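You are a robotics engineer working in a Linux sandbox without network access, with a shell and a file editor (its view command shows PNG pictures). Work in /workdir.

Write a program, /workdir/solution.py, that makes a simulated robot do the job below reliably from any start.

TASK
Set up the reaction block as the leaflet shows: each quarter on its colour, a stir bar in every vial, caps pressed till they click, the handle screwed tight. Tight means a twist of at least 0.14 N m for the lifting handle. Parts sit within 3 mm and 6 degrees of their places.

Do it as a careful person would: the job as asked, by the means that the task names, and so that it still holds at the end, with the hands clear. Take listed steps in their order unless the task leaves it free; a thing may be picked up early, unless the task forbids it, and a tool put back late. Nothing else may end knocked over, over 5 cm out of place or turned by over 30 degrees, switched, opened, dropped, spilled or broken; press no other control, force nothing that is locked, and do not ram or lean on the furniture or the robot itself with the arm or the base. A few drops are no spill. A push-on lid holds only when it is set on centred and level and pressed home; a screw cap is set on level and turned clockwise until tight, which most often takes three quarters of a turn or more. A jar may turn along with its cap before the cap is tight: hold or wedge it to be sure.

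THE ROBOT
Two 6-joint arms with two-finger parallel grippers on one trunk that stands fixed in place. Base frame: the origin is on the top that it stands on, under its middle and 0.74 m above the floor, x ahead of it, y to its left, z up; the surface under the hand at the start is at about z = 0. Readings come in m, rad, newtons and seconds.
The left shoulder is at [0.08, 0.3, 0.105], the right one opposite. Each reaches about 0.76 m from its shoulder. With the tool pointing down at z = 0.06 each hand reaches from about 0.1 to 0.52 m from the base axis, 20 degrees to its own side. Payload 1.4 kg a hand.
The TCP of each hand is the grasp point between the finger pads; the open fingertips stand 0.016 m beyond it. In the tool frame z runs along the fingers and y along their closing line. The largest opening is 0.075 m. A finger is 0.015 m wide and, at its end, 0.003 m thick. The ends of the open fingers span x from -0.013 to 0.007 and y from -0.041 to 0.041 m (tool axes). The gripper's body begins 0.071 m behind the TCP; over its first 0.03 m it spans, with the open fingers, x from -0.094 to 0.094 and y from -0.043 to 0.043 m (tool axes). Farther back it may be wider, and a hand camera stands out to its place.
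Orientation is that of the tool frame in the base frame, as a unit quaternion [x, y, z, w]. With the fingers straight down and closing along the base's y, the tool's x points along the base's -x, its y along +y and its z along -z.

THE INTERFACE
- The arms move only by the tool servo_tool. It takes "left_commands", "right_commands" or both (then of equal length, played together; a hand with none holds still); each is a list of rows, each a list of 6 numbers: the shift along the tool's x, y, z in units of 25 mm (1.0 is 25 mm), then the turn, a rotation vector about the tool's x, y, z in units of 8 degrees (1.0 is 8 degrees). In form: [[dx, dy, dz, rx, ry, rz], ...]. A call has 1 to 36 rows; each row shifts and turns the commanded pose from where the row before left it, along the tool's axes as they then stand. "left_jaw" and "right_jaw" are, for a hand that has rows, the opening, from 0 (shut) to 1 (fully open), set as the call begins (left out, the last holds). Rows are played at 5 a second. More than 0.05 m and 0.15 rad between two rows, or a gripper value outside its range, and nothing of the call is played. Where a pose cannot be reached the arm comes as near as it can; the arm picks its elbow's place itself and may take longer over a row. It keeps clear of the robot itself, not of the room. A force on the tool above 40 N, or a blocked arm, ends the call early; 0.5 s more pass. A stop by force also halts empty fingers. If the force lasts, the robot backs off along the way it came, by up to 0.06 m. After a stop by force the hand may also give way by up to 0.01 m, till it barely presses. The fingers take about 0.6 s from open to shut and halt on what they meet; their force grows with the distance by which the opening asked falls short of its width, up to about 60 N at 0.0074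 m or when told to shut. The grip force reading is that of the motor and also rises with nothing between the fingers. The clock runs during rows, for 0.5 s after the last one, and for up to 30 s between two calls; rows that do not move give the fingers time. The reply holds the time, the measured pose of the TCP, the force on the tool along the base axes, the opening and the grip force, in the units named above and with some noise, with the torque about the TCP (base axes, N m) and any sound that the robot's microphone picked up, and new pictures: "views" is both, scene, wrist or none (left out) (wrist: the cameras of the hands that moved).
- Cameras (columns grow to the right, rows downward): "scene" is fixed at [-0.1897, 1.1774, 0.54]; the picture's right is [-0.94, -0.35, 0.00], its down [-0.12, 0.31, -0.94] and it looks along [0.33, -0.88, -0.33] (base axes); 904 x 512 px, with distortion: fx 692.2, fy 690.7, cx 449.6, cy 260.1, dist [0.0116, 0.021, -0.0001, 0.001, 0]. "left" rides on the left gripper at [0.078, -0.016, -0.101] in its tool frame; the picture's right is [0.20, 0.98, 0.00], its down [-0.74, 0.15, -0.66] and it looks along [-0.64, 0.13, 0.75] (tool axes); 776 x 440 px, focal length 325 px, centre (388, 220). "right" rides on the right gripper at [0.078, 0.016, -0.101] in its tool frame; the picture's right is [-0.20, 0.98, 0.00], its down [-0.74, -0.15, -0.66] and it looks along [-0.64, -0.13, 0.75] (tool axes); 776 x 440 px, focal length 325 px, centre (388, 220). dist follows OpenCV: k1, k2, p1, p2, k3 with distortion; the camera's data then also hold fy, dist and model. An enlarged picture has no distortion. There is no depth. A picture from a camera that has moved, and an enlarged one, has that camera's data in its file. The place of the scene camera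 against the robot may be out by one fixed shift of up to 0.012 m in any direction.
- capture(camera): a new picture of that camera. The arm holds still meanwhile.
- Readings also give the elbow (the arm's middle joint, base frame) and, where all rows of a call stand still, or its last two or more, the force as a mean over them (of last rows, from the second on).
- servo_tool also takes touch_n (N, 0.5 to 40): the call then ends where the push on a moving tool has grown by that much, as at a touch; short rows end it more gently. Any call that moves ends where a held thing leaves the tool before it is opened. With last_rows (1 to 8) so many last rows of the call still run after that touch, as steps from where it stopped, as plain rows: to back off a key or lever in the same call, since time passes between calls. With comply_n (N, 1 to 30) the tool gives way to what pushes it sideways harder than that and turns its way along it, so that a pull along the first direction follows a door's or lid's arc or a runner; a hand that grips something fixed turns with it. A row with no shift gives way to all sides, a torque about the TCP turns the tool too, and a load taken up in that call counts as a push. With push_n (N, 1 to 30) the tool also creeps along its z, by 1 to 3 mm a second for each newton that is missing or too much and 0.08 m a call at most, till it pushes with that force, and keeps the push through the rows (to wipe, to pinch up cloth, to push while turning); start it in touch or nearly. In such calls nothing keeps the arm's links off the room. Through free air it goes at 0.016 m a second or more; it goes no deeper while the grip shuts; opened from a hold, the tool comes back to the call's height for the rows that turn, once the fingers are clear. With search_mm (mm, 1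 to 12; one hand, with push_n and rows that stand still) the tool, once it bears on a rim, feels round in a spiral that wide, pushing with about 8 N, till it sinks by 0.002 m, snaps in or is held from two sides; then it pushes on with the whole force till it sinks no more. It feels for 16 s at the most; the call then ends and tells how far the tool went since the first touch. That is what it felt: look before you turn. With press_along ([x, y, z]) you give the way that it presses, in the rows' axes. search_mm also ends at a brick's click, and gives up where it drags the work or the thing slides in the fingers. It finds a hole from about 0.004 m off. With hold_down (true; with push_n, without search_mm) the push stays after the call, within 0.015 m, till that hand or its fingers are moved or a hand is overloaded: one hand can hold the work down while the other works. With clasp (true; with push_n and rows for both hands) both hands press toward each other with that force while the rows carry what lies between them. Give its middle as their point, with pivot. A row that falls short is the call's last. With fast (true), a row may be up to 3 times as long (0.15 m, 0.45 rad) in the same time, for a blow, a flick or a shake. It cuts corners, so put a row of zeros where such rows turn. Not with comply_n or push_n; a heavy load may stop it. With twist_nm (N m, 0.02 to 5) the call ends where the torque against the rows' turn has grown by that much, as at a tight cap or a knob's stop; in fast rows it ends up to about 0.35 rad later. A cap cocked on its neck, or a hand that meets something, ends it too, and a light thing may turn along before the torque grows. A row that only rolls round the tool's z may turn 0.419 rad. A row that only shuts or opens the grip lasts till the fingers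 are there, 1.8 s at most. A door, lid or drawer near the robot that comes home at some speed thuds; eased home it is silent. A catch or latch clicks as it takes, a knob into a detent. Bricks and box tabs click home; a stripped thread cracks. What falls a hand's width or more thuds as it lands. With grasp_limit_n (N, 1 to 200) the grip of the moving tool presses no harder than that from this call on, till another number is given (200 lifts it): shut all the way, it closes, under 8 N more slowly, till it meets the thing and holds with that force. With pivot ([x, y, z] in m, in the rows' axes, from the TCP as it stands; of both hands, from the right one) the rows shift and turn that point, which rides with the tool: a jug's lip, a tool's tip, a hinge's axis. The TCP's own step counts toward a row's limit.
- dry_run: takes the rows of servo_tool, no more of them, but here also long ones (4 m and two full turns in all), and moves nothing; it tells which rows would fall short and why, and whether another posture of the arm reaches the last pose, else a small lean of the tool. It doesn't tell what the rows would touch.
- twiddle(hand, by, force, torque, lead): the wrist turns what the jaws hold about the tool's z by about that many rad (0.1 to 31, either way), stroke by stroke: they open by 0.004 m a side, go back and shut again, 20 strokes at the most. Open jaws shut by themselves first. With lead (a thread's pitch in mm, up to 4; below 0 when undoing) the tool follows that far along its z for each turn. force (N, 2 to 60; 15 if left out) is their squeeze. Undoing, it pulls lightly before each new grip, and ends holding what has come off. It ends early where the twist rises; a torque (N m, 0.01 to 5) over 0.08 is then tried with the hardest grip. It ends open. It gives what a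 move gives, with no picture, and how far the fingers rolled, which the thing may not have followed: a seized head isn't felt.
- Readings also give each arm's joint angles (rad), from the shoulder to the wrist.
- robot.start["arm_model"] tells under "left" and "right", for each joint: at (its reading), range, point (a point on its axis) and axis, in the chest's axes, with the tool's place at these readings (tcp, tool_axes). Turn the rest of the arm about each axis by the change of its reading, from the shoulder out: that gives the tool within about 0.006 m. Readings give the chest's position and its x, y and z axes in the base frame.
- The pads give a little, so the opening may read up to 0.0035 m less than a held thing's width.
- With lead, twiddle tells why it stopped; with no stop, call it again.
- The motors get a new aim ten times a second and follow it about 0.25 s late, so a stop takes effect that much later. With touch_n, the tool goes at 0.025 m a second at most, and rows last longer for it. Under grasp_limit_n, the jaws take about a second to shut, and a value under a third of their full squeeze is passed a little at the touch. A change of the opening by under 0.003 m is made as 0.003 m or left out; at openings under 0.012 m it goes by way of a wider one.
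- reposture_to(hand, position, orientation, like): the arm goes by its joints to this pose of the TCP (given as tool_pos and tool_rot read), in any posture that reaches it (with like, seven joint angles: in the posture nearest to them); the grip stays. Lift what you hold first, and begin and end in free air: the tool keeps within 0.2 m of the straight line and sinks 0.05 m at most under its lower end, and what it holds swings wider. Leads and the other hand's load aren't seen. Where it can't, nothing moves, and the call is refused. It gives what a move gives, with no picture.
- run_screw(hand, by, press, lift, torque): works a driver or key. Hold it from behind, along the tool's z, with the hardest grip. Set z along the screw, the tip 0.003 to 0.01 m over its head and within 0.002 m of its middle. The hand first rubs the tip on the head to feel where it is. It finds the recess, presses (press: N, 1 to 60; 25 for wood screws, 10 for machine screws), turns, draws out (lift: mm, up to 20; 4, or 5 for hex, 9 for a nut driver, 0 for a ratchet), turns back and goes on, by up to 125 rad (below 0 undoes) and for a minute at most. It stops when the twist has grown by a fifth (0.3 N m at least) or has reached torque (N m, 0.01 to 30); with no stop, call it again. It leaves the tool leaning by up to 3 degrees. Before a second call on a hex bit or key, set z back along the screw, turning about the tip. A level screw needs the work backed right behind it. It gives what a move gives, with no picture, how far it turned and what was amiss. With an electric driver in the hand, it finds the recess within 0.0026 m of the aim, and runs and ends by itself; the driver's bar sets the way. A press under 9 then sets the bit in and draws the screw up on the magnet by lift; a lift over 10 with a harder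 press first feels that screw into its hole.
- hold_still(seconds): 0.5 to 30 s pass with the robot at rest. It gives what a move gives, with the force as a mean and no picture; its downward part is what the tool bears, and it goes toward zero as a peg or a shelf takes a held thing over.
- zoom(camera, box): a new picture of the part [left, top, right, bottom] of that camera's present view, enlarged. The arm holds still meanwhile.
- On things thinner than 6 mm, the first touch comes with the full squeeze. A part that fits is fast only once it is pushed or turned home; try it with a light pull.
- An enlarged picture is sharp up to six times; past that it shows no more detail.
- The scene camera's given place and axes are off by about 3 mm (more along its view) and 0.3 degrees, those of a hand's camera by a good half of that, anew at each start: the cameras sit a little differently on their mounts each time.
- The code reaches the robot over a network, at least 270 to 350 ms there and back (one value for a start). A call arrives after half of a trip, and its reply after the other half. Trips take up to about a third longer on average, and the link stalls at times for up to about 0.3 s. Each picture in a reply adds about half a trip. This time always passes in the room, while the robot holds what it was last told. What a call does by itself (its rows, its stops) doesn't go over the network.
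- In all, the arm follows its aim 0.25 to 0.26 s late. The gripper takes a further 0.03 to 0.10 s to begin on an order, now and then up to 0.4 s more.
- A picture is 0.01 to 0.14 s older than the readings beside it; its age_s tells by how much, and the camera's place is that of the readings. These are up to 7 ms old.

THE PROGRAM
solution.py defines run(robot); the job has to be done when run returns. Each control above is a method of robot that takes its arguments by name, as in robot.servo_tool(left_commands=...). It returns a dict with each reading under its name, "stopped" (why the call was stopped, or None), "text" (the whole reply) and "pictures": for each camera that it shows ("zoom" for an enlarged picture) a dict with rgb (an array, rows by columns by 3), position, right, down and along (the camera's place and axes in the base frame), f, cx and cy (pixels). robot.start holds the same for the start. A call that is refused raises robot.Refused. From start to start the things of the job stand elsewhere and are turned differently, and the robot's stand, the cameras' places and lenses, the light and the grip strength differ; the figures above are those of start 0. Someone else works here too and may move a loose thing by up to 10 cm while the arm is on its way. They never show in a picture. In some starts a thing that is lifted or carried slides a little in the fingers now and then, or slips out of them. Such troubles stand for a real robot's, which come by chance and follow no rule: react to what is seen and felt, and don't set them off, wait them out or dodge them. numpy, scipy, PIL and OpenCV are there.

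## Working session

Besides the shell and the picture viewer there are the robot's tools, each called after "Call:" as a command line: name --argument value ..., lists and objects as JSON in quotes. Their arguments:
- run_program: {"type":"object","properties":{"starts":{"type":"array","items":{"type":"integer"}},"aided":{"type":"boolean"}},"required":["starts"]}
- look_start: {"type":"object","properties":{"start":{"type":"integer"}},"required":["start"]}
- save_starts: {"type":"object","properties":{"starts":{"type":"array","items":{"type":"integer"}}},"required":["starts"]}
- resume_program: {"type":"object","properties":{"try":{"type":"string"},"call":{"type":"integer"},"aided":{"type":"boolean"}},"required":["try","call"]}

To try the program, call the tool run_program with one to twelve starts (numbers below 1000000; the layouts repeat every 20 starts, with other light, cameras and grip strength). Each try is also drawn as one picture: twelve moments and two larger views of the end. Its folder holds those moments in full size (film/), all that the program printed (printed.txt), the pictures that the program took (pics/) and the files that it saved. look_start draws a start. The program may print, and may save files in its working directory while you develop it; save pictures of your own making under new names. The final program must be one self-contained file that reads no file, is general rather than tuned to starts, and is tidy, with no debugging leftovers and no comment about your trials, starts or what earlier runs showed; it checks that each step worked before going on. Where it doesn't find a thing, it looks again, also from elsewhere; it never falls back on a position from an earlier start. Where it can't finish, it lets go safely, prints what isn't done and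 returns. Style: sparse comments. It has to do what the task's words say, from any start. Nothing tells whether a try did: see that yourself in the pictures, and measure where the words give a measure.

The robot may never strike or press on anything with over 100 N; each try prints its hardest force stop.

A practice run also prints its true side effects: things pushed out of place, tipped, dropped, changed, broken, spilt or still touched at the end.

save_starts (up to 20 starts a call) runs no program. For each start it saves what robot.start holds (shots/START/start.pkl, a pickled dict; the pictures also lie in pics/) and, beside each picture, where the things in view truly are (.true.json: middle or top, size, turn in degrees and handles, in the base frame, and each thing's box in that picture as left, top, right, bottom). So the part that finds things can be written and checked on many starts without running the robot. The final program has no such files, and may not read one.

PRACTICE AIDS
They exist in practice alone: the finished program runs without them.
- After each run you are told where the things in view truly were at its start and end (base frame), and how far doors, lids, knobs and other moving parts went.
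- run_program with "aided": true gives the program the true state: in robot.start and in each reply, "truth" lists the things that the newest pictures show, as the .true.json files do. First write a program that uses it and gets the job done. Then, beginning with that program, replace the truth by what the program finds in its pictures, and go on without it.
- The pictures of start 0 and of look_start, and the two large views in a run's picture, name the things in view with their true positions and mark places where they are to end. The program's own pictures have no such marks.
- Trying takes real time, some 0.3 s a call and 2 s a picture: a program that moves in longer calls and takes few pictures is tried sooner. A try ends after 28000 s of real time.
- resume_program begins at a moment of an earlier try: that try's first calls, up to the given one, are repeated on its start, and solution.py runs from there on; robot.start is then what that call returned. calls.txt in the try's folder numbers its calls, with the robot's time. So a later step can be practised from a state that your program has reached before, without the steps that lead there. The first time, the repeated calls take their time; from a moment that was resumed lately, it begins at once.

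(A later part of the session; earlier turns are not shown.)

```bash
cd /workdir; cat src/c_view.py src/d_fit.py src/dbg.py dev/x_run.py
```

```text
FINGER = np.array([[0.016, -0.005, 0.0035], [-0.010, -0.027, 0.0086], [-0.032, -0.046, 0.016],
                   [-0.046, -0.060, 0.023], [-0.057, -0.094, 0.027], [-0.072, -0.094, 0.027]])
FINGER_EDGE = 0.007


def finger_slices(gap):
    """Corners of both fingers, level by level, in the tool frame: (2, levels, 4, 3)."""
    return np.array([[[[x, side * (gap / 2 + t), z] for x in (FINGER_EDGE, back) for t in (0, thick)]
                      for z, back, thick in FINGER] for side in (-1, 1)])


class View:
    def __init__(self, picture, arm):
        self.arm, self.joints, self.gap = arm, arm.joints(), arm.gap
        self.f, self.centre = picture["f"], np.array([picture["cx"], picture["cy"]]) - 0.5
        self.size = np.array(picture["rgb"].shape[1::-1])
        balanced = picture["rgb"][..., :3].astype(np.float32) * arm.balance
        self.smooth = np.clip(cv2.GaussianBlur(balanced, (0, 0), 0.7) + 0.5, 0, 255).astype(np.uint8)
        self.update()
        self.free = self.unmasked()

    def update(self):
        self.place(self.arm.true_pose(self.joints) @ self.arm.lens)

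    def place(self, cam):
        self.cam, self.eye, self.back, self.tool = cam, cam[:3, 3], inv(cam), cam @ inv(self.arm.lens)

    def nudge(self, x):
        self.place(nudged(self.cam, x))

    def pixel(self, P):
        Q = put(self.back, P)
        return self.centre + self.f * Q[..., :2] / np.maximum(Q[..., 2:], 0.005)

    def ray(self, uv):
        d = (np.asarray(uv, float) - self.centre) / self.f
        return unit(np.concatenate([d, np.ones(d.shape[:-1] + (1,))], -1) @ self.cam[:3, :3].T)

    def at_height(self, uv, z):
        d = self.ray(uv)
        return self.eye + d * (z - self.eye[2]) / np.minimum(d[..., 2:], -0.02)

    def inside(self, uv, border=2):
        return ((uv > border) & (uv < self.size - 1 - border)).all(-1)

    def cover(self, bodies):
        """The pixels that these convex bodies take up."""
        mask = np.zeros(self.smooth.shape[:2], np.uint8)
        for P in bodies:
            P = P[put(self.back, P)[:, 2] > 0.005]
            if len(P):
                cv2.fillConvexPoly(mask, cv2.convexHull(np.round(np.clip(self.pixel(P), -9000, 9000)).astype(np.int32)), 1)
        k = 2 * int(self.f * 0.006) + 1
        return cv2.dilate(mask, np.ones((k, k), np.uint8)) > 0

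    def unmasked(self):
        body = grid((-0.09, 0.009), (-0.045, 0.045), (-0.07, -0.088))
        fingers = [f[k:k + 2].reshape(-1, 3) for f in finger_slices(self.gap) for k in range(len(f) - 1)]
        return ~self.cover(put(self.tool, P) for P in fingers + [body])

    def pick(self, image, uv):
        i = np.clip(uv + 0.5, 0, self.size - 1).astype(int)
        return image[i[..., 1], i[..., 0]]

    def open_at(self, uv):
        return self.inside(uv) & self.pick(self.free, uv)

    def sample(self, uv, image=None):
        image = self.smooth if image is None else image
        flat = np.clip(uv.reshape(-1, 2), 0, self.size - 1.001)
        i = flat.astype(int)
        a, b = (flat - i).T.reshape((2, -1) + (1,) * (image.ndim - 2))
        x, y = i.T
        out = (image[y, x] * (1 - a) + image[y, x + 1] * a) * (1 - b) + (image[y + 1, x] * (1 - a) + image[y + 1, x + 1] * a) * b
        return out.reshape(uv.shape[:-1] + image.shape[2:])




HUES = {"red": 0, "orange": 24, "yellow": 46, "green": 134, "blue": 222, "teal": 165}


def hsv(rgb):
    flat = np.asarray(rgb, np.float32).reshape(-1, 1, 3) / 255
    return cv2.cvtColor(flat, cv2.COLOR_RGB2HSV).reshape(np.shape(rgb))


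def ramp(x, zero, one):
    return np.clip((x - zero) / (one - zero), 0, 1)


def likeness(rgb, paint):
    h, s, v = np.moveaxis(hsv(rgb), -1, 0)
    if paint in HUES:
        wide = 2.0 if paint in ("green", "blue") else 1.0
        return ramp(abs((h - HUES[paint] + 180) % 360 - 180), 16 * wide, 8 * wide) * ramp(s, 0.3, 0.45) * ramp(v, 0.03, 0.08)
    if paint == "white":
        return ramp(s, 0.3, 0.18) * ramp(v, 0.2, 0.35)
    if paint == "black":
        return ramp(v, 0.4, 0.25)
    return ramp(s, 0.5, 0.3)


def contrast(inner, outer, paint):
    """How much the step between two colours looks like the border of a face with that paint."""
    step = (inner - outer) / (40 + (inner + outer).mean(-1, keepdims=True) / 2)
    lighter = step.mean(-1)
    size = abs(lighter) + 1.5 * norm(step - lighter[..., None])
    if paint == "label":
        return np.maximum(lighter, 0) / (abs(lighter) + 0.08) * likeness(inner, "white")
    if paint == "band":
        return size / (size + 0.12) * likeness(inner, "white") * (0.6 + 0.4 * (lighter > 0))
    return size / (size + 0.15) * (0.7 if paint == "glass" else likeness(inner, paint))


def hidden(P, eye, blockers):
    way = unit(eye - P)
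    out = np.zeros(len(P), bool)
    steps = np.r_[np.arange(0.0015, 0.07, 0.002), np.arange(0.07, 0.16, 0.004)]
    for shape, T in blockers:
        middle = put(T, shape.middle) - P
        near = np.flatnonzero(~out & (norm(np.cross(middle, way)) < shape.bound))
        if len(near):
            Q = put(inv(T), (P[near, None] + way[near, None] * steps[:, None]).reshape(-1, 3))
            out[near] = shape.hides(Q).reshape(len(near), -1).any(1)
    return out


class Trace:
    """The edges of one part that one view can show."""

    def __init__(self, view, part, others=()):
        self.view, self.part = view, part
        T = part.pose_in(view)
        edges = part.shape.edges(put(inv(T), view.eye))
        P, along, inward = (np.concatenate([e[k] for e in edges]) for k in range(3))
        paint = np.concatenate([[e[3]] * len(e[0]) for e in edges])
        keep = view.open_at(view.pixel(put(T, P)))
        keep[keep] = ~hidden(put(T, P[keep]), view.eye, [(p.shape, p.pose_in(view)) for p in {part, *others}])
        self.P, self.along, self.inward, self.paint = P[keep], along[keep], inward[keep], paint[keep]

    def project(self):
        view, T = self.view, self.part.pose_in(self.view)
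        self.world = put(T, self.P)
        self.uv = view.pixel(self.world)
        self.scale = view.f / np.maximum(put(view.back, self.world)[:, 2], 0.02)

    def orient(self):
        self.project()
        view, T = self.view, self.part.pose_in(self.view)
        self.tangent = unit(view.pixel(put(T, self.P + 1e-4 * self.along)) - self.uv)
        normal = self.tangent[:, ::-1] * [1, -1]
        side = ((view.pixel(put(T, self.P + 1e-4 * self.inward)) - self.uv) * normal).sum(1)
        self.normal = normal * np.where(side < 0, -1, 1)[:, None]

    def border(self, inner, outer):
        """How much each pair of colours looks like the two sides of its edge."""
        strength = np.zeros(inner.shape[:-1])
        for paint in set(self.paint):
            i = self.paint == paint
            strength[i] = contrast(inner[i], outer[i], paint)
        return strength

    def votes(self, shifts):
        """How much of the outline fits after each of these shifts in the picture."""
        sides = [self.uv[:, None] + shifts + (self.normal * self.scale[:, None] * d)[:, None] for d in (0.001, -0.001)]
        strength = self.border(*(np.float32(self.view.pick(self.view.smooth, uv)) for uv in sides))
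        return (strength * self.view.open_at(sides[0]) * self.view.open_at(sides[1])).sum(0)

    def search(self, reach):
        self.orient()
        view, width = self.view, np.maximum(reach * self.scale, 1.5)
        k = np.arange(-10, 11)
        step = np.maximum(width / 5, 0.7)
        spots = self.uv[:, None] + self.normal[:, None] * (step[:, None] * k)[..., None]
        colours = sum(view.sample(spots + self.tangent[:, None] * t) for t in (-2, 0, 2)) / 3
        strength = self.border(colours[:, 2:], colours[:, :-2]) * view.open_at(spots[:, 2:]) * view.open_at(spots[:, :-2])
        slope = norm(colours[:, 2:] - colours[:, :-2]) + 1e-3
        peak = (slope[:, 1:-1] >= slope[:, 2:]) & (slope[:, 1:-1] >= slope[:, :-2])
        strength = strength[:, 1:-1] * peak
        best = (strength * np.exp(-0.5 * (step[:, None] * k[2:-2] / width[:, None]) ** 2)).argmax(1)
        rows = np.arange(len(best))
        a, b, c = (slope[rows, best + j] for j in range(3))
        offset = step * (k[2:-2][best] + np.clip((a - c) / np.minimum(2 * (a + c - 2 * b), -1e-6), -0.5, 0.5))
        self.found, self.strength = self.uv + self.normal * offset[:, None], strength[rows, best]

    def misfit(self):
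        """Distances (m) from the edges found, and the directions in which they were measured."""
        self.project()
        view = self.view
        lean = -((self.uv - view.centre) * self.normal).sum(1) / view.f
        return ((self.found - self.uv) * self.normal).sum(1) / self.scale, np.c_[self.normal, lean] @ view.cam[:3, :3].T

    def agreement(self):
        error = self.misfit()[0]
        return ramp(self.strength, 0.08, 0.3) * (abs(error) < 0.0004 + 0.7 / self.scale)


def best_shift(views, parts, others, span, axes=np.eye(3), steps=21):
    """The shift of the parts, up to span each way, with which their outlines as a whole fit the pictures best, and its score."""
    shifts, score = grid(*[np.linspace(-span, span, steps)] * len(axes)) @ axes, 0
    for view in views:
        traces = [t for t in (Trace(view, part, [*parts, *others]) for part in parts) if len(t.P)]
        for t in traces:
            t.orient()
            middle, step = t.world.mean(0), span / (0.6 * steps) * t.scale.mean()
            moves = np.round((view.pixel(middle + shifts) - view.pixel(middle)) / step) @ [1, 1j]
            cells, index = np.unique(moves, return_inverse=True)
            score = score + t.votes(np.c_[cells.real, cells.imag] * step)[index] / (sum(len(t.P) for t in traces) + 5)
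    score = score - 0.06 * (norm(shifts) / span) ** 2
    return shifts[score.argmax()], score.max()


def agreement(traces):
    """How many points of these traces lie on an edge, as a share, and how many there are."""
    votes = np.concatenate([t.agreement() for t in traces] + [[]])
    return votes.sum() / (len(votes) + 3), len(votes)


def lever(direction, P, origin):
    return np.c_[direction, np.cross(P - origin, direction)]


def adjust(views, parts, others=(), reach=0.004, loose=(0.0007, 0.15 * DEG)):
    """Moves parts and cameras, each as far as its doubt allows, till model edges lie on picture edges."""
    things = [*parts, *views]
    slot = {t: slice(6 * k, 6 * k + 6) for k, t in enumerate(things)}
    prior = np.zeros((6 * len(things),) * 2)
    for t in things:
        prior[slot[t], slot[t]] = np.linalg.inv(t.doubt) if t in parts else np.diag(np.repeat(loose, 3) ** -2.0)
    x = np.concatenate([p.strayed() for p in parts] + [np.zeros(6 * len(views))])
    traces = []
    for k, width in enumerate(np.geomspace(reach, 0.0003, 7)):
        if k in (0, 2, 4):
            traces = [t for t in (Trace(v, p, [*parts, *others]) for v in views for p in parts) if len(t.P)]
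        for t in traces:
            t.search(width)
        for shrink in (1.0, 0.6, 0.4):
            H, g = prior.copy(), -prior @ x
            for t in traces:
                error, direction = t.misfit()
                noise = np.hypot(0.0002, 0.6 / t.scale)
                weight = t.strength / (noise ** 2 + (width / 4) ** 2) / (1 + (error / (shrink * width + noise)) ** 2) ** 2
                J = np.zeros((len(error), len(x)))
                J[:, slot[t.part]] = lever(direction, t.world, t.part.pose_in(t.view)[:3, 3])
                if t.part.holder is not t.view.arm:
                    J[:, slot[t.view]] = -lever(direction, t.world, t.view.eye)
                H += J.T @ (J * weight[:, None])
                g += J.T @ (weight * error)
            d = np.linalg.solve(H, g)
            x += d
            for t in things:
                t.nudge(d[slot[t]])
    spread = np.linalg.inv(H)
    for p in parts:
        p.match, p.points = agreement(t for t in traces if t.part is p)
    for v in views:
        v.spread, v.traces = spread[slot[v], slot[v]], [t for t in traces if t.view is v]
import pickle, os, time, traceback
class Recorder:
    def __init__(s, robot):
        globals()['REC']=s; s.clock=0; s.r=robot; s.start=robot.start; s.Refused=robot.Refused; s.n=0; s.f=open('rec.pkl','wb'); s.keep('start',{},robot.start)
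    def keep(s,name,k,r):
        pics={}
        if r.get('truth') and r.get('pictures'): s.true=r['truth']
        for c,p in (r.get('pictures') or {}).items():
            pics[c]={a:b for a,b in p.items() if a!='rgb'}
            pics[c]['png']=cv2.imencode('.webp',p['rgb'][...,::-1],[cv2.IMWRITE_WEBP_QUALITY,101])[1] if False else cv2.imencode('.png',p['rgb'][...,::-1],[cv2.IMWRITE_PNG_COMPRESSION,1])[1]
        pickle.dump((s.n,name,k,{a:b for a,b in r.items() if a!='pictures'},pics),s.f); s.f.flush()
    true=[]
    def nearest(s,part):
        key={'Ring':'ring','Quarter':part.shape.paint+' q','Handle':'handle','Vial':'glass','Cap':'cap','Probe':'probe','Bar':'bar','Stirrer':'stirrer'}[type(part.shape).__name__]
        T=[t for t in s.true if key in t['name']]
        return min(T,key=lambda t:norm(np.array(t['centre'])-part.middle)) if T else None
    def truth(s,part):
        t=s.nearest(part)
        return t and (t['centre'],t['tilt'])
    def __getattr__(s,name):
        def f(**k):
            s.n+=1
            if s.clock>2100: raise RuntimeError('too long')
            try: r=getattr(s.r,name)(**k)
            except s.Refused as e:
                s.keep(name,k,{'refused':str(e)}); raise
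            s.clock=r.get('clock',s.clock); s.keep(name,k,r); return r
        return f
def log(*a):
    with np.printoptions(precision=3,suppress=True,linewidth=200), open('log.txt','a') as f: print('[%d %.0f cpu%.0f]'%(REC.n,REC.clock,time.process_time()),*[round(float(x),4) if isinstance(x,(float,np.floating)) else x for x in a],file=f)
def tr(part,ref=None):
    def err(p):
        t=REC.nearest(p)
        c=put(p.T,np.array([-.022,0,.059])) if isinstance(p.shape,Stirrer) else put(p.T,about(2,np.pi/4).T@np.array([.0314,.0314,.017])-EX*PITCH_CIRCLE) if isinstance(p.shape,Quarter) else p.middle
        return (np.array(t['centre'])-c,t['tilt']) if t else (np.zeros(3)*np.nan,-1)
    e,t=err(part)
    return 'TR %s tilt %d/%.0f'%(np.round((e-(err(ref)[0] if ref else 0))*1e3,1),t,np.degrees(tilt_of(part.T)))
def dump(tag,x):
    os.makedirs('dump',exist_ok=True);pickle.dump(x,open('dump/%04d_%s.pkl'%(REC.n,tag),'wb'))
def shot(v,tag):
    im=v.smooth.copy()
    for t in getattr(v,'traces',[]):
        for uv,o in zip(t.uv,t.agreement()): cv2.circle(im,tuple(np.round(np.clip(uv,-999,9999)*16).astype(int)),20,(0,255,0) if o>.5 else (255,0,255),-1,cv2.LINE_AA,4)
    os.makedirs('shot',exist_ok=True);cv2.imwrite('shot/%04d_%s.jpg'%(REC.n,tag.replace(' ','')),im[...,::-1],[cv2.IMWRITE_JPEG_QUALITY,90])
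class _P(pickle.Pickler):
    def persistent_id(s,o):
        if isinstance(o,Recorder): return 'robot'
        if isinstance(o,type) and globals().get(o.__name__) is o and o.__module__==Part.__module__: return o.__name__
class _U(pickle.Unpickler):
    def persistent_load(s,k): return globals().get('REC') if k=='robot' else globals()[k]
def checkpoint(job):
    v,job.views=job.views,[]
    os.makedirs('state',exist_ok=True)
    with open('state/%04d.pkl'%REC.n,'wb') as f: _P(f).dump(job)
    job.views=v
def dev_work(c,order):
    c.prepare()
    for name in order:
        seats=c.steps[name];done=[]
        while True:
            todo=[s for s in seats if s.part is None and s not in done and s.below.part is not None][:9]
            if not todo or len(done)>=order[name]: break
            checkpoint(c)
            s=hardest(c,todo);done.append(s)
            try: c.fill(s)
            except Hopeless as t:
                log('GIVEUP',name,t)
                for a in c.arms:
                    if a.held: c.release(a)
                for p in c.parts:
                    if p.astray() and not p.seat: p.seat=s;s.part=p
    for a in c.arms: c.park(a)
def run(robot):
    robot=Recorder(robot);R=open('/workdir/dev/resume.txt').read().split()
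    try:
        if R:
            c=_U(open(R[0],'rb')).load();robot.n=int(R[0][-8:-4]);c.prepare=lambda:None;globals()['checkpoint']=lambda job:None
        else: c=Job(robot)
        dev_work(c,{'insulating ring':1,'quarters':4,'lifting handle':1,'vials':4,'stir bars':4,'caps':4,'temperature probe':1});log('DONE')
    except Exception: log(traceback.format_exc());print('FAILED')
```

```bash
cd /workdir; cat src/e_arm.py src/f_room.py
```

```text
DOWN, CLOCKWISE = -np.eye(6)[[2, 5]]
# Doubt about each joint's zero, its sag under gravity and its play, and about the camera's mount.
MODEL_DOUBT = np.r_[[3 * DEG] * 6, np.array([1e-4, 0.04, 0.04, 0.15, 0.4, 0.2]) * DEG, np.array([0.06] + [0.03] * 5) * DEG,
                    [0.0015] * 3, [0.25 * DEG] * 3]
MODEL_USUAL = np.r_[np.zeros(6), np.array([0, 0.07, 0.04, 0.3, 0.7, 0.3]) * DEG, np.array([0.12] + [0.03] * 5) * DEG, np.zeros(6)]


def torques(base, q, point, wrench):
    """What a force and a torque at that point do to each joint."""
    upper, fore, wrist, tool = links(base, q)
    yaw_point = put(wrist, EX * WRIST)
    points = np.array([base, upper[:3, 3], fore[:3, 3], wrist[:3, 3], yaw_point, yaw_point])
    axes = np.array([EZ, upper[:3, 1], upper[:3, 1], upper[:3, 1], wrist[:3, 2], tool[:3, 2]])
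    return ((np.cross(np.asarray(point)[..., None, :] - points, wrench[:3]) + wrench[3:]) * axes).sum(-1)


def gravity_torques(base, q):
    upper, fore, wrist, tool = links(base, q)
    centres = [(upper + fore)[:3, 3] / 2, (fore + wrist)[:3, 3] / 2, put(wrist, EX * WRIST), put(tool, np.array([-0.035, 0, -0.09]))]
    masses = np.array([1.2, 1.0, 0.5, 0.9])[:, None] * (np.arange(6) <= np.array([1, 2, 3, 5])[:, None])
    return (masses * torques(base, q, centres, 9.8 * DOWN)).sum(0)


class Model:
    """Where the hand and its camera truly are, given what the motors read."""

    def __init__(self, name, start):
        self.name, self.side = name, 1 if name == "left" else -1
        self.base = np.array([0.06, 0.3 * self.side, 0])
        self.mount = pose([0.0776, -0.016 * self.side, -0.101], about(2, (90 - 11.72 * self.side) * DEG) @ about(0, -41.07 * DEG))
        self.params, self.link, self.drift, self.balance = MODEL_USUAL.copy(), None, np.zeros(6), np.ones(3, np.float32)
        self.read(start)
        picture = start["pictures"][name]
        self.optics, view = (picture["f"], picture["cx"], picture["cy"]), View(picture, self)
        fingers = np.median(view.smooth[cv2.erode(np.uint8(~view.free), np.ones((15, 15))) > 0], axis=0) + 1
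        self.balance = np.float32(fingers.mean() / fingers)

    def read(self, reply):
        a = reply[self.name + "_joint angles"]
        self.q = np.array([-self.side * a[0], a[1], a[3], a[4], self.side * (a[5] - np.pi / 2), -self.side * a[6]])
        self.link = self.q if self.link is None else np.clip(self.link, self.q - 0.002, self.q + 0.002)
        self.gap = reply[self.name + "_finger_gap"]
        self.wrench = np.r_[reply[self.name + "_force"], reply[self.name + "_wrist_torque"]]

    def joints(self):
        return self.q, gravity_torques(self.base, self.q), (self.q - self.link) / 0.002

    def true_angles(self, joints):
        q, torque, play = joints
        return q + self.params[:6] + self.params[6:12] * torque - self.params[12:18] * play + self.drift

    def true_pose(self, joints):
        return forward(self.base, self.true_angles(joints))

    @property
    def angles(self):
        return self.true_angles(self.joints())

    @property
    def tool(self):
        return forward(self.base, self.angles)

    @property
    def lens(self):
        return nudged(self.mount, self.params[18:])


def calibrate(arms, stirrer, sightings):
    """Fits both arms' models and the stirrer's place to the camera poses that were measured against the stirrer."""
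    start, n = stirrer.T, len(MODEL_USUAL)
    doubt = np.r_[MODEL_DOUBT, MODEL_DOUBT, 0.1, 0.1, 0.001, 0.1 * DEG, 0.1 * DEG, 1.0]

    def misfit(x):
        for k, arm in enumerate(arms):
            arm.params = MODEL_USUAL + (x * doubt)[k * n:k * n + n]
        stirrer.T = nudged(start, (x * doubt)[-6:])
        return np.array([weight @ change(arm.true_pose(joints) @ arm.lens, stirrer.T @ seen) for arm, joints, seen, weight in sightings])

    x = np.r_[np.concatenate([arm.params - MODEL_USUAL for arm in arms]), np.zeros(6)] / doubt
    for scale in (30, 10, 4, 4):
        r = misfit(x)
        trust = 1 / np.sqrt(1 + (norm(r) / scale) ** 2)[:, None]
        J = np.array([((misfit(x + 1e-4 * e) - r) * trust).ravel() / 1e-4 for e in np.eye(len(x))]).T
        x = x - np.linalg.solve(J.T @ J + np.eye(len(x)), J.T @ (r * trust).ravel() + x)
    return norm(misfit(x))


def sighting(view, stirrer):
    noise = view.spread * 2 + np.diag(np.repeat([0.0004, 0.08 * DEG], 3) ** 2)
    return view.arm, view.joints, inv(stirrer.T) @ view.cam, np.linalg.inv(np.linalg.cholesky(noise))


FRICTION = np.array([4.7, 8.5, 9.2, 6.5, 4, 4.7]) * 1e-3
LEAST_MOVE = np.array([0.8, 0.8, 0.9, 1.3, 1.8, 4]) * 1e-3
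SAG = np.array([0, 0, -0.002, 0, 0, 0])
STIFFNESS = np.array([80, 80, 80, 10, 10, 10])
OPEN = 0.075


class Trouble(Exception):
    pass


class Slipped(Exception):
    pass


def eased(length, step):
    """Marks along a way, with the steps short at its start and shorter still at its end."""
    for n in itertools.count(1):
        steps = np.minimum(step, np.minimum(0.014 * np.arange(1, n + 1), 0.003 * 2.3 ** np.arange(n)[::-1].clip(0, 9)))
        if steps.sum() >= length:
            return np.r_[0, np.cumsum(steps)] * length / steps.sum()


class Arm(Model):
    """Moves along paths of true joint angles, and learns how far its joints trail their commands."""

    def __init__(self, cell, name):
        super().__init__(name, cell.robot.start)
        self.cell, self.held, self.jaw, self.stopped, self.aim, self.failed = cell, None, OPEN, None, None, []
        self.command, self.strain, self.sense = self.q.copy(), 0, np.zeros(6)
        self.sag, self.friction = SAG.copy(), FRICTION.copy()

    def motor_angles(self, q):
        return q - self.params[:6] - self.params[6:12] * gravity_torques(self.base, q - self.params[:6]) - self.drift

    def leeway(self, q):
        return leeway(q - self.params[:6]) - 0.02

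    def give(self, q, wrench, point=np.zeros(3)):
        """How far the joints yield when that point of the tool's frame exerts this force and torque."""
        return torques(self.base, q, put(forward(self.base, q), point), wrench) / STIFFNESS

    def strides(self, path):
        """The shift and the turn of the tool from each point of a path to the next."""
        tools = forward(self.base, path)
        D = inv(tools[:-1]) @ tools[1:]
        return D[:, :3, 3], turn_of(D[:, :3, :3])

    def play(self, commands, jaw=None, **options):
        if jaw is not None:
            self.jaw, options[self.name + "_jaw"] = jaw, float(np.clip(jaw / OPEN, 0, 1))
        marks = np.vstack([self.command, np.clip(commands, LOW - 0.1 * np.eye(6)[2], HIGH - 0.004)])
        shifts, turns = self.strides(marks)
        splits = np.maximum(norm(shifts) / 0.046, norm(turns) / 0.143).astype(int)
        commands = np.vstack([np.linspace(a, b, n + 2)[1:] for a, b, n in zip(marks, marks[1:], splits)])
        for k in range(0, len(commands), 36):
            shifts, turns = self.strides(np.vstack([self.command, commands[k:k + 36]]))
            reply = self.cell.call("servo_tool", **{self.name + "_commands": np.c_[shifts / 0.025, turns / (8 * DEG)].tolist()}, **options)
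            self.command = commands[k:k + 36][-1]
            self.stopped = reply["stopped"] or next((f"out of reach: {reply[key]}" for key in reply if "out of reach" in key), None)
            if self.stopped:
                log('STOPPED', self.stopped[:130])
                self.command, self.strain, self.sense = self.q.copy(), 0, np.zeros(6)
                break
        if self.held and (self.gap < self.held_gap - 0.005 or "left the tool" in (self.stopped or "")):
            raise Slipped("a part slipped out of the fingers")

    def bear(self, q, strain, step=0.006):
        """Commands these motor angles and some more, whether or not the arm can follow."""
        command, self.strain, self.sense = q + self.sag + strain, strain, np.zeros(6)
        shifts, turns = self.strides(np.array([self.command, command]))
        self.play(np.linspace(self.command, command, 2 + int(max(norm(shifts[0]), 0.25 * norm(turns[0])) / step))[1:])

    def follow(self, path, step=0.035, free=True, push=0, **options):
        path = np.vstack([self.angles, path])
        shifts, turns = self.strides(path)
        effort = np.maximum.reduce([norm(shifts), norm(turns) * 0.28, abs(np.diff(path, axis=0)).max(1) * 0.28])
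        time = np.r_[0, np.cumsum(effort + 1e-9)]
        path = np.array([np.interp(eased(time[-1], step), time, column) for column in path.T]).T
        idle = self.q + self.sag
        command = np.clip(self.command - self.strain, idle - 1.5 * self.friction, idle + 1.5 * self.friction)
        commands, rest, sense = [], path[0], np.zeros(6)
        for q in path[1:]:
            moves = abs(q - rest) > LEAST_MOVE
            sense, rest = np.where(moves, np.sign(q - rest), sense), np.where(moves, q, rest)
            command = np.where(moves, self.motor_angles(q) + self.sag + sense * (self.friction + self.params[12:18]), command)
            self.strain = self.give(q, push * DOWN, self.held.local[:3, 3]) if push else 0
            commands.append(command + self.strain)
        self.sense = np.where(sense, sense, self.sense)
        self.play(np.array(commands), **options)
        if free and not self.stopped:
            self.learn(sense)

    def glide(self, T, step=0.012, **options):
        """Moves the tool in a straight line. Where the wrist is at its end, the tool leans instead."""
        start = self.tool
        d = change(start, T)
        shares = np.linspace(0, 1, 2 + int(max(norm(d[:3]) / 0.005, norm(d[3:]) / 0.03)))[1:]
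        tools = np.array([nudged(start, d * s) for s in shares])
        q = inverse(self.base, tools)
        q[:, 3] = np.minimum(q[:, 3], HIGH[3] + self.params[3] - 0.01)
        self.follow(inverse(self.base, pose(tools[:, :3, 3], forward(self.base, q)[:, :3, :3])), step, **options)

    def miss(self, T, point):
        """How far a point of the tool's frame is from where it would be with the tool at T."""
        return put(self.tool, point) - put(T, point)

    def trim(self, T):
        """Adds what is missing to the command. A joint that has to turn back first crosses most of its band of friction."""
        error = np.clip(inverse(self.base, T) - self.angles, -0.03, 0.03)
        sense = np.sign(error) * (abs(error) > LEAST_MOVE)
        command = self.command + abs(sense) * (0.7 * error + (sense - self.sense) * (0.75 * self.friction + self.params[12:18]))
        self.sense = np.where(sense, sense, self.sense)
        self.play(np.linspace(self.command, command, 3)[1:])

    def settle(self, T, point=np.zeros(3), within=0.001, tries=3):
        for k in range(tries):
            miss = self.miss(T, point)
            if norm(miss * [1, 1, 0.5]) > within:
                (self.glide if norm(miss) > 0.003 and k < 2 else self.trim)(T)

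    def relax(self):
        self.bear(self.q, 0, 0.012)

    def grip(self, opening, **options):
        self.play(self.command[None], opening, **options)

    def align(self, view):
        self.drift = self.drift + inverse(self.base, view.tool) - self.true_angles(view.joints)

    def learn(self, sense):
        surplus = np.clip(self.command - self.q - self.sag - sense * self.friction, -0.007, 0.007) * abs(sense)
        self.sag += 0.5 * surplus
        self.friction = np.clip(self.friction + 0.15 * sense * surplus, 0.5 * FRICTION, 1.6 * FRICTION)
        excess = self.sag - np.clip(self.sag, SAG - 0.006, SAG + 0.006)
        self.sag, self.command = self.sag - excess, self.command - excess

    def wariness(self, tools):
        """Added costs for tool poses like those at which something has gone wrong."""
        return sum(0.9 * ramp(norm(((tools - T)[..., :3, :] * [1, 1, 1, 8]).reshape(tools.shape[:-2] + (12,))), 0.7, 0.2) for T in self.failed)


def finger_points():
    points = []
    for z in np.array([16, 13, 10, 6, 2, -3, -8, -14, -21, -29, -38, -47, -57, -71]) * 1e-3:
        back, thick = (np.interp(-z, -FINGER[:, 0], FINGER[:, k]) for k in (1, 2))
        points += [grid(np.linspace(back, FINGER_EDGE, 2 + int((FINGER_EDGE - back) / (0.006 - z / 7))), (0, thick), [z])]
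    return np.vstack(points)


def barrel(r, centres, R=np.eye(3), n=8):
    return (np.array(centres)[:, None] + r * heading(np.arange(n) * 2 * np.pi / n) @ R.T).reshape(-1, 3)


FINGER_POINTS = finger_points()
BODY_POINTS = np.vstack([grid(np.linspace(-0.094, 0.009, 8), np.linspace(-0.043, 0.043, 7), [-0.071]),
                         grid(np.linspace(-0.094, 0.009, 4), (-0.043, 0.043), [-0.09]),
                         barrel(0.03, [[-0.044, 0, z] for z in (-0.115, -0.14, -0.165, -0.19)])])
CAMERA_POINTS = np.vstack([grid((0.064, 0.079, 0.094), (-0.031, -0.016, 0), (-0.087, -0.102, -0.118)), grid((0.025, 0.045), (-0.02, 0), (-0.095, -0.115))])
WRIST_POINTS = np.vstack([grid((0.013, 0.05, 0.1), (-0.03, 0.03), (0.03, 0.1)), barrel(0.035, [[0, -0.035, 0], [0, 0.035, 0]], about(0, np.pi / 2), 6)])
FORE_POINTS = barrel(0.032, [[x, 0, 0.06] for x in (0.06, 0.11, 0.16, 0.2)], about(1, np.pi / 2), 6)
FAR = 0.03
FLOOR_GRID = grid(np.arange(0.06, 0.66, 0.004), np.arange(-0.6, 0.68, 0.004), [0])
HIGH_POSTURE = [-0.2, 1.45, 1.3, 0]


def hand_points(arm, gap):
    finger = FINGER_POINTS + np.asarray(gap)[..., None, None] * EY / 2
    rest = np.vstack([BODY_POINTS, CAMERA_POINTS * [1, arm.side, 1]])
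    return np.concatenate([finger, finger * [1, -1, 1], np.broadcast_to(rest, finger.shape[:-2] + rest.shape)], -2)


@functools.lru_cache(None)
def skin(shape):
    P = np.vstack([e[0] for eye in heading(np.arange(3.0)) for e in shape.edges(eye)])
    return P[np.unique(np.round(P / 0.005), axis=0, return_index=True)[1]]


def load_of(arm):
    return put(arm.held.local, skin(arm.held.shape)) if arm.held else None


class Room:
    """Everything known to stand about, and the ways between."""

    def __init__(self):
        self.parts, self.ground = [], 0.105
        self.fixtures = [Part(Post(0.06, 0.08), pose()), Part(Post(0.045, 0.6), pose())]
        self.fixtures += [Part(Post(0.05, 0.15), pose([0.06, y, 0])) for y in (-0.3, 0.3)]

    def obstacles(self, skip=()):
        return [p for p in self.parts + self.fixtures if p not in skip and not p.holder]

    def distance(self, P, skip=(), floor=None):
        """How far each set of points (..., n, 3) keeps from everything, counted up to FAR."""
        sets = P.reshape((-1,) + P.shape[-2:])
        low, high = sets.min(1), sets.max(1)
        out = np.minimum(low[:, 2] - (self.ground if floor is None else floor), FAR)
        for part in self.obstacles(skip):
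            middle, reach = put(part.T, part.shape.middle), part.shape.bound + FAR
            rows = np.flatnonzero((norm(np.clip(middle, low, high) - middle) < reach) & (out > -0.004))
            if len(rows):
                D = sets[rows] - middle
                i, j = np.nonzero(np.einsum("ijk,ijk->ij", D, D) < reach ** 2)
                np.minimum.at(out, rows[i], part.shape.distance(D[i, j] @ part.T[:3, :3] + part.shape.middle))
        return out.reshape(P.shape[:-2])

    def clearance(self, arm, q, gap, load=None, skip=(), floor=None):
        upper, fore, wrist, tool = links(arm.base, q)
        hand = hand_points(arm, gap) if load is None else np.vstack([hand_points(arm, gap), load])
        hand = put(tool, hand)
        some = hand[..., ::3, :]
        own = [tube(put(inv(upper), some), 0, 0.055, 0, UPPER), tube(some - arm.base, 0, 0.065, 0, 0.165), tube(some, 0, 0.065, 0, 0.6)]
        return np.minimum(3 * np.min(own, (0, -1)), self.distance(np.concatenate([hand, put(wrist, WRIST_POINTS), put(fore, FORE_POINTS)], -2), skip, floor))

    def dimness(self, eyes, targets, skip=()):
        """A cost for looking at the targets from a low angle, or past other things."""
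        way = unit(eyes - targets)
        rays = np.reshape(targets, (-1, 1, 3)) + way[:, None] * np.arange(0.015, 0.11, 0.008)[:, None]
        return 0.7 * (1 - way[:, 2] ** 2) + 1.3 * ramp(self.distance(rays, skip, -1), 0.012, -0.003)

    def lowest(self, arm, q, gap):
        return put(forward(arm.base, q), hand_points(arm, gap))[..., 2].min(-1)

    def free_spots(self, parts):
        """Level places on the table or a board, clear of everything, some for one arm and some for the other."""
        size, (bare, height) = max(parts[0].shape.outer + 0.004, 0.024), self.level
        P = (FLOOR_GRID + height[:, None] * EZ)[(bare > size) & (abs(FLOOR_GRID[:, 1]) < 0.5) & (FLOOR_GRID[:, 0] > 0.1)]
        body = barrel(size, [EZ * 0.02, EZ * 0.05])
        clear = self.distance(P[:, None] + np.vstack([body, EZ * 0.02]), parts if len(parts) == 1 else (), -1)
        P, clear = P[clear > 0.012], clear[clear > 0.012]
        reach = np.array([abs(radius(P - arm.base) - 0.3) for arm in self.arms])
        out = []
        for worry in [reach.max(0), reach[0], reach[1]] * 2 + [reach.max(0)] * 2:
            crowded = sum(ramp(radius(P - p), 0.09, 0.04) for p in out)
            if len(P):
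                out.append(P[(np.maximum(worry, 0.03) - 3 * clear + crowded).argmin()])
        return np.reshape(out, (-1, 3))

    def surplus(self, arm, corners, gap, load):
        """A path through the corners, and by how much it is clearer than it needs to be."""
        path = np.vstack([np.linspace(a, b, 2 + int(abs(b - a).max() / 0.02)) for a, b in zip(corners, corners[1:])])
        clear = self.clearance(arm, path, gap, load)
        run = np.r_[0, np.cumsum(norm(np.diff(forward(arm.base, path)[:, :3, 3], axis=0)))]
        wanted = np.minimum(0.02, np.minimum(min(clear[0], 0.005) + 0.1 * run, min(clear[-1], 0.005) + 0.1 * (run[-1] - run)))
        return (clear - wanted).min(), path

    def escape(self, arm, q, gap, load):
        """A place a little way off in the open, which the hand reaches from q in a straight move."""
        tool = forward(arm.base, q)
        ways = grid(np.arange(12) * 30 * DEG, np.array([5, 30, 60]) * DEG)
        ways = np.vstack([heading(ways[:, 0]) * np.cos(ways[:, 1:]) + EZ * np.sin(ways[:, 1:]), EZ, -tool[:3, 2]]) * 0.07
        J = (forward(arm.base, q + 1e-4 * np.eye(6)[:3])[:, :3, 3] - tool[:3, 3]) / 1e-4
        ends = np.vstack([inverse(arm.base, shifted(np.tile(tool, (len(ways), 1, 1)), ways)),
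                          q + np.c_[ways @ np.linalg.inv(J), 0 * ways]])
        ends = ends[(arm.leeway(ends) > min(arm.leeway(q), 0) - 1e-6) & (abs(ends - q).max(1) < 0.8)]
        if not len(ends):
            return q
        share = np.linspace(0.12, 1, 8)
        clear = self.clearance(arm, q + (ends - q)[:, None] * share[:, None], gap, load)
        height = forward(arm.base, ends)[:, 2, 3]
        return ends[((clear - 0.01 * share).min(1) + 0.1 * clear.mean(1) + 0.03 * height).argmax()]

    def route(self, arm, goal, gap, start=None):
        """A path to the goal: straight in joint space or, if need be, with the shoulder raised on the way."""
        start, best = arm.angles if start is None else start, (-np.inf, None)
        load = load_of(arm)
        least = min(arm.leeway(start), arm.leeway(goal), 0) - 1e-6
        for cramped in (False, True):
            ends = [self.escape(arm, q, gap, load) if cramped else q for q in (start, goal)]
            raised = [[q - [q[0] * swing, lift, 0, 0, 0, 0] for swing, lift in ((0, 0), (0, 0.12), (0, 0.25), (0, 0.45), (0.3, 0.25))]
                      + [np.r_[0.7 * q[0], HIGH_POSTURE, q[5]]] for q in ends]
            ways = [[raised[0][i], raised[1][j]] for i, j in sorted(itertools.product(range(6), repeat=2), key=sum)]
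            for way in ways + [[raised[0][i], raised[0][5], raised[1][5], raised[1][i]] for i in (1, 2, 4)]:
                corners = [start, ends[0], *way, ends[1], goal]
                if arm.leeway(np.array(corners)).min() >= least:
                    best = max(best, self.surplus(arm, corners, gap, load), key=lambda b: b[0])
                    if best[0] > -0.001:
                        return best[1]
        return best[1] if best[0] > -0.008 else None
```

```bash
cd /workdir; cat src/g_find.py
```

```text
def outlines(view, paint):
    mask = np.uint8((likeness(view.smooth, paint) > 0.5) & view.free)
    return [c[:, 0].astype(float) for c in cv2.findContours(mask, cv2.RETR_EXTERNAL, cv2.CHAIN_APPROX_NONE)[0] if len(c) >= 16]


def find_dots(view):
    """The holder's pose from three or four of its colour dots, with their places in its frame and in the picture."""
    options = []
    for paint, angle in QUADRANT.items():
        options.append([None])
        for outline in outlines(view, paint):
            P = np.float32(view.at_height(outline, FLOOR)[:, :2])
            centre, r = cv2.minEnclosingCircle(P)
            if 0.009 < r < 0.02 and cv2.contourArea(P) > 0.45 * np.pi * r * r:
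                options[-1].append((0.036 * np.exp(1j * (angle + np.pi / 4)), complex(*centre)))
    best = (0.009, None)
    for dots in itertools.product(*options):
        if sum(d is not None for d in dots) >= 3:
            own, seen = np.array([d for d in dots if d]).T
            spin, centre = np.polyfit(own, seen, 1)
            error = abs(own * spin + centre - seen).max() + 0.003 * (4 - len(own))
            if error < best[0] and 0.72 < abs(spin) < 1.35:
                own, seen = (np.c_[z.real, z.imag, [FLOOR] * len(z)] for z in (own, seen))
                best = error, (pose([centre.real, centre.imag, 0], about(2, np.angle(spin))), own, view.pixel(seen))
    return best[1]


def measure_camera(view, stirrer):
    """Places the view's camera against the holder, however far it was off. Tells whether that worked."""
    found = find_dots(view)
    if found is None:
        return False
    P, start = put(stirrer.T, found[1]), view.cam

    def misfit(x):
        view.place(nudged(start, x))
        return np.r_[(view.pixel(P) - found[2]).ravel() / (0.004 * view.f), x / np.repeat([0.02, 0.07], 3)]

    view.place(nudged(start, least_squares(misfit, np.zeros(6), x_scale=0.01).x))
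    for reach in (0.004, 0.0015):
        adjust([view], [stirrer], reach=reach, loose=(0.02, 0.1))
    return stirrer.match > 0.55 and stirrer.points > 80


def tones(rgb):
    """Lightness, warmth and greenness, on scales on which a change of light is a mere shift."""
    logs = np.log(np.asarray(rgb, np.float32) + 6)
    return logs @ np.array([[0.3, 1, -0.5], [0.5, 0, 1], [0.2, -1, -0.5]], np.float32)


def paint_map(view, paint):
    if paint in HUES:
        return likeness(view.smooth, paint)
    light, warmth, green = np.moveaxis(tones(view.smooth), -1, 0)
    tint = abs(warmth) + abs(green)
    usual = np.median(light[view.free])
    if paint == "black":
        return ramp(light - usual, -0.45, -0.85) * ramp(tint, 0.45, 0.3)
    pale = light - 1.2 * tint
    k = int(view.f * (0.06 if paint == "label" else 0.17)) | 1
    return ramp(cv2.morphologyEx(pale, cv2.MORPH_TOPHAT, np.ones((k, k), np.uint8)), 0.1, 0.4) * ramp(tint, 0.3, 0.18)


def hulls(part):
    if isinstance(part.shape, Stirrer):
        bodies = [grid((-0.125, 0.081), (-0.08, 0.08), (0, 0.045)), barrel(0.07, [EZ * 0.05, EZ * RIM])]
    elif isinstance(part.shape, Ring):
        P = np.stack([spots(r, z, 16) for r in (Ring.inner, Ring.outer + 0.001) for z in (0, Ring.height)], 1)
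        bodies = np.concatenate([P, np.roll(P, 1, 0)], 1)
    else:
        bodies = [skin(part.shape)]
    return [put(part.T, P) for P in bodies]


def floor_map(view, parts):
    """The pixels that neither the hand nor one of these parts takes up."""
    return view.free & ~view.cover(P for part in parts for P in hulls(part))


def sight(view, known, paint):
    """Where a paint may be looked for, where it is seen, and what speaks against a part's border."""
    floor, like = floor_map(view, known), paint_map(view, paint)
    if paint == "orange":
        floor |= (like > 0.5) & floor_map(view, [p for p in known if p.shape.paint == paint])
    return view, floor, like, like + 3 * ramp(hsv(view.smooth)[..., 1], 0.45, 0.6) if paint == "label" else like


def shown(view, P):
    uv = view.pixel(P)
    return np.flatnonzero((norm(P - view.eye) < 0.5) & view.inside(uv, -0.06 * view.f))


def paint_scores(shape, poses, sights, quick=False):
    inner, outer = shape.stencil()
    inner, sums = inner[::max(1, len(inner) // 4)] if quick else inner, np.zeros((4, len(poses)))
    for view, floor, like, against in sights:
        i = shown(view, put(poses, shape.middle[None])[:, 0])
        weight = (0.25 / norm(poses[i, :3, 3] - view.eye)) ** 2
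        uv = view.pixel(put(poses[i], inner))
        ok = view.inside(uv) & view.pick(floor, uv)
        sums[:2, i] += weight * [(view.pick(like, uv) * ok).mean(1), ok.mean(1)]
        if not quick:
            uv, low = (view.pixel(put(poses[i], outer - EZ * z)) for z in (0, shape.drop))
            ok = view.inside(uv) & view.inside(low) & view.pick(floor, uv) & view.pick(floor, low)
            sums[2:, i] += weight * [(np.minimum(view.pick(against, uv), view.pick(against, low)) * ok).mean(1), ok.mean(1)]
    return (sums[0] / (sums[1] + 0.15) - (0 if quick else (sums[2] + 0.1) / (sums[3] + 0.2)))


def glass_map(view, floor):
    """Glass is a little greener than any blend of table, board and paper. Strong colours tell nothing."""
    light, warmth, green = np.moveaxis(tones(cv2.GaussianBlur(np.float32(view.smooth), (0, 0), view.f / 270)), -1, 0)
    green = green - 0.14 * warmth + 0.014 * light
    plain = floor & (abs(warmth) < 0.5) & (light > 3.7)
    green -= np.median(green[plain]) if plain.any() else 0
    plain &= (green > -0.035) & (green < 0.075)
    coarse = np.uint8(np.where(plain, green, 0)[::4, ::4] * 1000 + 100.5)
    usual = cv2.resize(cv2.medianBlur(coarse, int(view.f / 12) | 1), light.shape[::-1]) / np.float32(1000) - 0.1
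    known = cv2.erode(np.uint8(plain), np.ones((5, 5)))
    return np.stack([ramp(green - usual, 0.003, 0.018) * known, known, light], -1)


VIAL_BODY = np.vstack([heading(np.array([-0.6, 0, 0.6])) * 0.012 + EZ * z for z in (0.008, 0.016, 0.024, 0.032, 0.056)])
VIAL_BESIDE = np.vstack([grid([0], (-0.018, 0.018), (0.006, 0.018, 0.03, 0.044, 0.056)), grid([-0.015], (-0.006, 0.006), [0.068]),
                         grid([0.015], (-0.006, 0.006), [-0.006])])
VIAL_BAND = np.vstack([heading(np.array([-0.6, 0, 0.6])) * 0.0138 + EZ * z for z in (0.043, 0.032, 0.054)])


def vial_scores(shape, poses, sights, quick=False):
    sums = np.zeros((6, len(poses)))
    for view, glass in sights:
        i = shown(view, put(poses, shape.middle[None])[:, 0])
        way, axis = unit(view.eye - poses[i, :3, 3]), poses[i, :3, 2]
        side = unit(np.cross(axis, way))
        facing = pose(poses[i, :3, 3], np.stack([np.cross(side, axis), side, axis], -1))
        steep = (way * axis).sum(1)
        flipped = facing @ pose(R=about(2, np.pi * (steep < 0)))
        weight = (0.25 / norm(poses[i, :3, 3] - view.eye)) ** 2 * ramp(abs(steep), 1, 0.8)

        def read(frames, P):
            uv = view.pixel(put(frames, P))
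            return view.pick(glass, uv) * view.inside(uv)[..., None]

        sums[:2, i] += weight * read(facing, VIAL_BODY[[4, 10]] if quick else VIAL_BODY)[..., :2].mean(1).T
        if not quick:
            sums[2:4, i] += weight * read(flipped, VIAL_BESIDE)[..., :2].mean(1).T
            band = read(facing, VIAL_BAND).reshape(-1, 3, 3, 3)
            step = band[:, :1, :, 2] - band[:, 1:, :, 2]
            weight = weight * band[..., 1].mean((1, 2)) ** 2 
            sums[4:, i] += weight * [np.clip(step.min(1) * 5, -0.5, 1).mean(1), np.ones(len(i))]
    return sums[0] / (sums[1] + 0.4) - sums[2] / (sums[3] + 0.1) + 0.4 * sums[4] / (sums[5] + 0.3)


def find_leaflet(views, stirrer):
    """The longest straight border between the table and something paler behind the stirrer."""
    P = grid(np.arange(0.08, 0.4, 0.003) + stirrer.T[0, 3], np.arange(-0.62, 0.62, 0.006), [0])
    sums = np.zeros((2, len(P)), np.float32)
    for view in views:
        floor = floor_map(view, [stirrer])
        near, far = view.pixel(P - EX * 0.007), view.pixel(P + [0.004, 0, 0.006])
        ok = view.open_at(near) & view.open_at(far) & view.pick(floor, near) & (norm(P - view.eye) < 0.5)
        step = tones(view.pick(view.smooth, far[ok])) - tones(view.pick(view.smooth, near[ok]))
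        sums[:, ok] += [ramp(step[:, 1], -0.04, -0.12) * ramp(step[:, 0], -0.15, 0), np.ones(len(step))]
    rows = len(np.unique(P[:, 0]))
    border, best = (sums[0] / (sums[1] + 0.3)).reshape(rows, -1), (0.25, None)
    for slope in np.arange(-0.2, 0.21, 0.015):
        kernel = np.zeros((41, 71), np.float32)
        kernel[np.round(20 - 2 * slope * np.arange(-35, 36)).astype(int), np.arange(71)] = 1 / 71
        score = cv2.filter2D(border, -1, kernel, borderType=cv2.BORDER_CONSTANT).ravel()
        if score.max() > best[0]:
            best = score.max(), Part(Leaflet(), pose(P[score.argmax()], about(2, slope)))
    return best[1]


def level_map(views, known):
    """For each cell of the floor grid: how far round it table or board is bare, and its height."""
    sums = np.zeros((3, len(FLOOR_GRID)))
    for view in views:
        i = shown(view, FLOOR_GRID)
        uv = view.pixel(FLOOR_GRID[i] + 0.003 * EZ)
        light, warmth, green = np.moveaxis(tones(view.smooth), -1, 0)
        usual = cv2.medianBlur(np.uint8(light * 40), int(view.f / 12) | 1) / 40
        rough = (abs(light - usual) > 0.22) | (abs(warmth) > 0.55) | (abs(green) > 0.12) | (light < 3.4)
        weight = (view.inside(uv) & view.pick(floor_map(view, known), uv)) * (0.25 / norm(FLOOR_GRID[i] - view.eye)) ** 4
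        sums[:, i] += weight * [view.pick(warmth, uv), view.pick(rough, uv), np.ones(len(i))]
    sheet = lambda a: a.reshape(len(np.unique(FLOOR_GRID[:, 0])), -1)
    away = lambda cells: cv2.distanceTransform(np.pad(np.uint8(~sheet(cells)), 1), cv2.DIST_L2, 5)[1:-1, 1:-1].ravel() * 0.004
    seen, (warmth, rough) = sums[2] > 0.02, sums[:2] / (sums[2] + 1e-9)
    barred = (seen & (rough > 0.4)) | (away(seen) > 0.035)
    warm = warmth > np.percentile(warmth[seen & ~barred], [12, 80]).mean()
    warm = away(seen & warm) < away(seen & ~warm)
    table, board = away(barred | ~warm), away(barred | warm)
    return np.maximum(table, board), 0.006 * (board > table)


def peaks(poses, scores, shape, least, most, apart=0):
    ends = put(poses, shape.middle + np.outer((-1, 1), EX) * (0.02 if isinstance(shape, Quarter) else 0))
    out = []
    while len(out) < most and len(scores) and scores.max() > least:
        k = scores.argmax()
        out.append((scores[k], poses[k]))
        scores = np.where(norm(ends - ends[k]).max(1) < (apart or np.clip(shape.bound, 0.016, 0.022 if shape.opaque else 0.03)), -9, scores)
    return out


def guesses(shape, views, known, places):
    """Likely poses of such a part, with its middle over one of the places."""
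    turned = lambda poses, turns: (poses[:, None] @ turns).reshape(-1, 4, 4)
    if isinstance(shape, Vial):
        sights = [(v, glass_map(v, floor_map(v, known))) for v in views]
        low = places[vial_scores(shape, pose(places - 0.006 * EZ - 0.01 * EX), sights, True) > 0.2]
        sets = pose(places), turned(pose(low), spins(12) @ pose([-0.02, 0, 0.012], about(1, np.pi / 2)))
        sets = [poses[vial_scores(shape, poses, sights, True) > 0.15] for poses in sets]
        return [peak for poses in sets for peak in peaks(poses, vial_scores(shape, poses, sights), shape, 0.22, 7)]
    sights = [sight(v, known, shape.paint) for v in views]
    poses = pose(places + EZ * (0.012 if isinstance(shape, Bar) else 0))
    poses = poses[paint_scores(shape, poses, sights, True) > 0.2]
    if not shape.symmetric:
        poses = turned(poses, spins(20, 180) if isinstance(shape, Bar) else spins(6))
    return peaks(poses, paint_scores(shape, poses, sights), shape, 0.2, 2 * shape.count + (3 if isinstance(shape, Quarter) else 1))


def refine(part, views, known, reach=0.004):
    """Fits the part to the nearest views that show it, and leaves these as they were."""
    middle = put(part.T, part.shape.middle)
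    views = sorted((v for v in views if v.open_at(v.pixel(middle))), key=lambda v: norm(v.eye - middle) / v.f)[:4]
    cameras = [v.cam for v in views]
    adjust(views, [part], [p for p in known if norm(p.T[:3, 3] - middle) < 0.25], reach, (0.001, 0.2 * DEG))
    for view, cam in zip(views, cameras):
        view.place(cam)


def overlap(a, b):
    return a.shape.distance(put(inv(a.T) @ b.T, skin(b.shape))).min() < -0.003 or norm(a.middle - b.middle) < 0.012


def detect(shape, views, known, places):
    """Parts of that shape that the views show, the surest first."""
    found, kept = [], []
    for score, T in guesses(shape, views, known, places):
        part = Part(shape, T)
        refine(part, views, known)
        part.score = score + part.match
        found.append(part)
    for part in sorted(found, key=lambda p: -p.score):
        if part.match > 0.42 and part.score > shape.least and not any(overlap(other, part) for other in kept + known):
            kept.append(part)
    return kept


def patches(shape, views, known, centre):
    """Points near the centre, at any height, round which all views show the part's paint."""
    span, size = np.arange(-0.16, 0.161, 0.005), 0.006 if isinstance(shape, Ring) else 0.4 * shape.outer
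    P = centre * [1, 1, 0] + grid(span, span, np.arange(0.005, 0.14, 0.007))
    sums = np.zeros((2, len(P)))
    for view in views:
        like = paint_map(view, shape.paint) * floor_map(view, [p for p in known if p.shape.paint == shape.paint or shape.paint not in HUES])
        like = cv2.GaussianBlur(np.float32(like), (0, 0), size * view.f / 0.27)
        for offset in spots(0.071, 0, 12) if isinstance(shape, Ring) else [0]:
            uv = view.pixel(P + offset)
            sums += view.open_at(uv) * [np.sqrt(view.pick(like, uv)), np.ones(len(P))]
    return [T[:3, 3] for _, T in peaks(pose(P), sums[0] / (sums[1] + 0.3 * sums[1].max()), shape, 0.2, 3, 0.025)]


def fallen(shape, views, known, centre):
    """The part that the views show best near the centre, however it lies and whatever it lies on."""
    turns = [S @ pose(R=about(1, tilt * DEG) @ about(2, spin * DEG)) for tilt, spin in [(0, 0), *shape.lies]
             for S in spins(360 if shape.symmetric and tilt % 180 == 0 else 30 if isinstance(shape, Ring) else 12)]
    tries, best = [], (0, None)
    for point, T in itertools.product(patches(shape, views, known, centre), turns):
        T = pose(point) @ T @ pose((shape.drop / 2 - shape.height) * EZ)
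        shift, score = best_shift(views, [Part(shape, T)], (), 0.012, steps=9)
        tries.append((score, shifted(T, shift)))
    upright = [t for t in tries if t[1][2, 2] > 0.99]
    for _, T in [t for some, n in ((tries, 8), (upright, 2)) for t in sorted(some, key=lambda t: -t[0])[:n]]:
        part = Part(shape, T)
        for reach in (0.006, 0.003):
            part.doubt = moved_doubt(doubts(0.006, 12 * DEG), np.eye(3), part.T[:3, 3] - part.middle)
            refine(part, views, known, reach)
        if part.match > 0.5 and not any(overlap(other, part) for other in known):
            best = max(best, ((part.match - 0.4) * part.points, part), key=lambda b: b[0])
    return best[1]


def holder_guess(view, centre, paints):
    """The pose near the centre at which the holder's dots, or the quarters on them, fit their colours best."""
    span = np.arange(-0.12, 0.121, 0.004)
    poses = (centre @ pose(grid(span, span, [0]))[:, None] @ pose(R=about(2, np.arange(-40, 41, 4) * DEG))).reshape(-1, 4, 4)
    score = np.zeros(len(poses))
    for colour in QUADRANT:
        inner, outer = spots(0.009, 0, 8), spots(0.017, 0, 8)
        if colour in paints:
            inner, outer = Quarter(colour).stencil()[0], spots(0.011, Quarter.height - 0.002, 6)
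        like = likeness(view.smooth, colour) * (hsv(view.smooth)[..., 2] > 0.25)
        for P, weight in ((inner[::1 + len(inner) // 12], 1), (outer, -0.5)):
            uv = view.pixel(put(poses @ quadrant(colour), P))
            score += weight * (view.pick(like, uv) * view.open_at(uv)).mean(1)
    return poses[score.argmax()]
```

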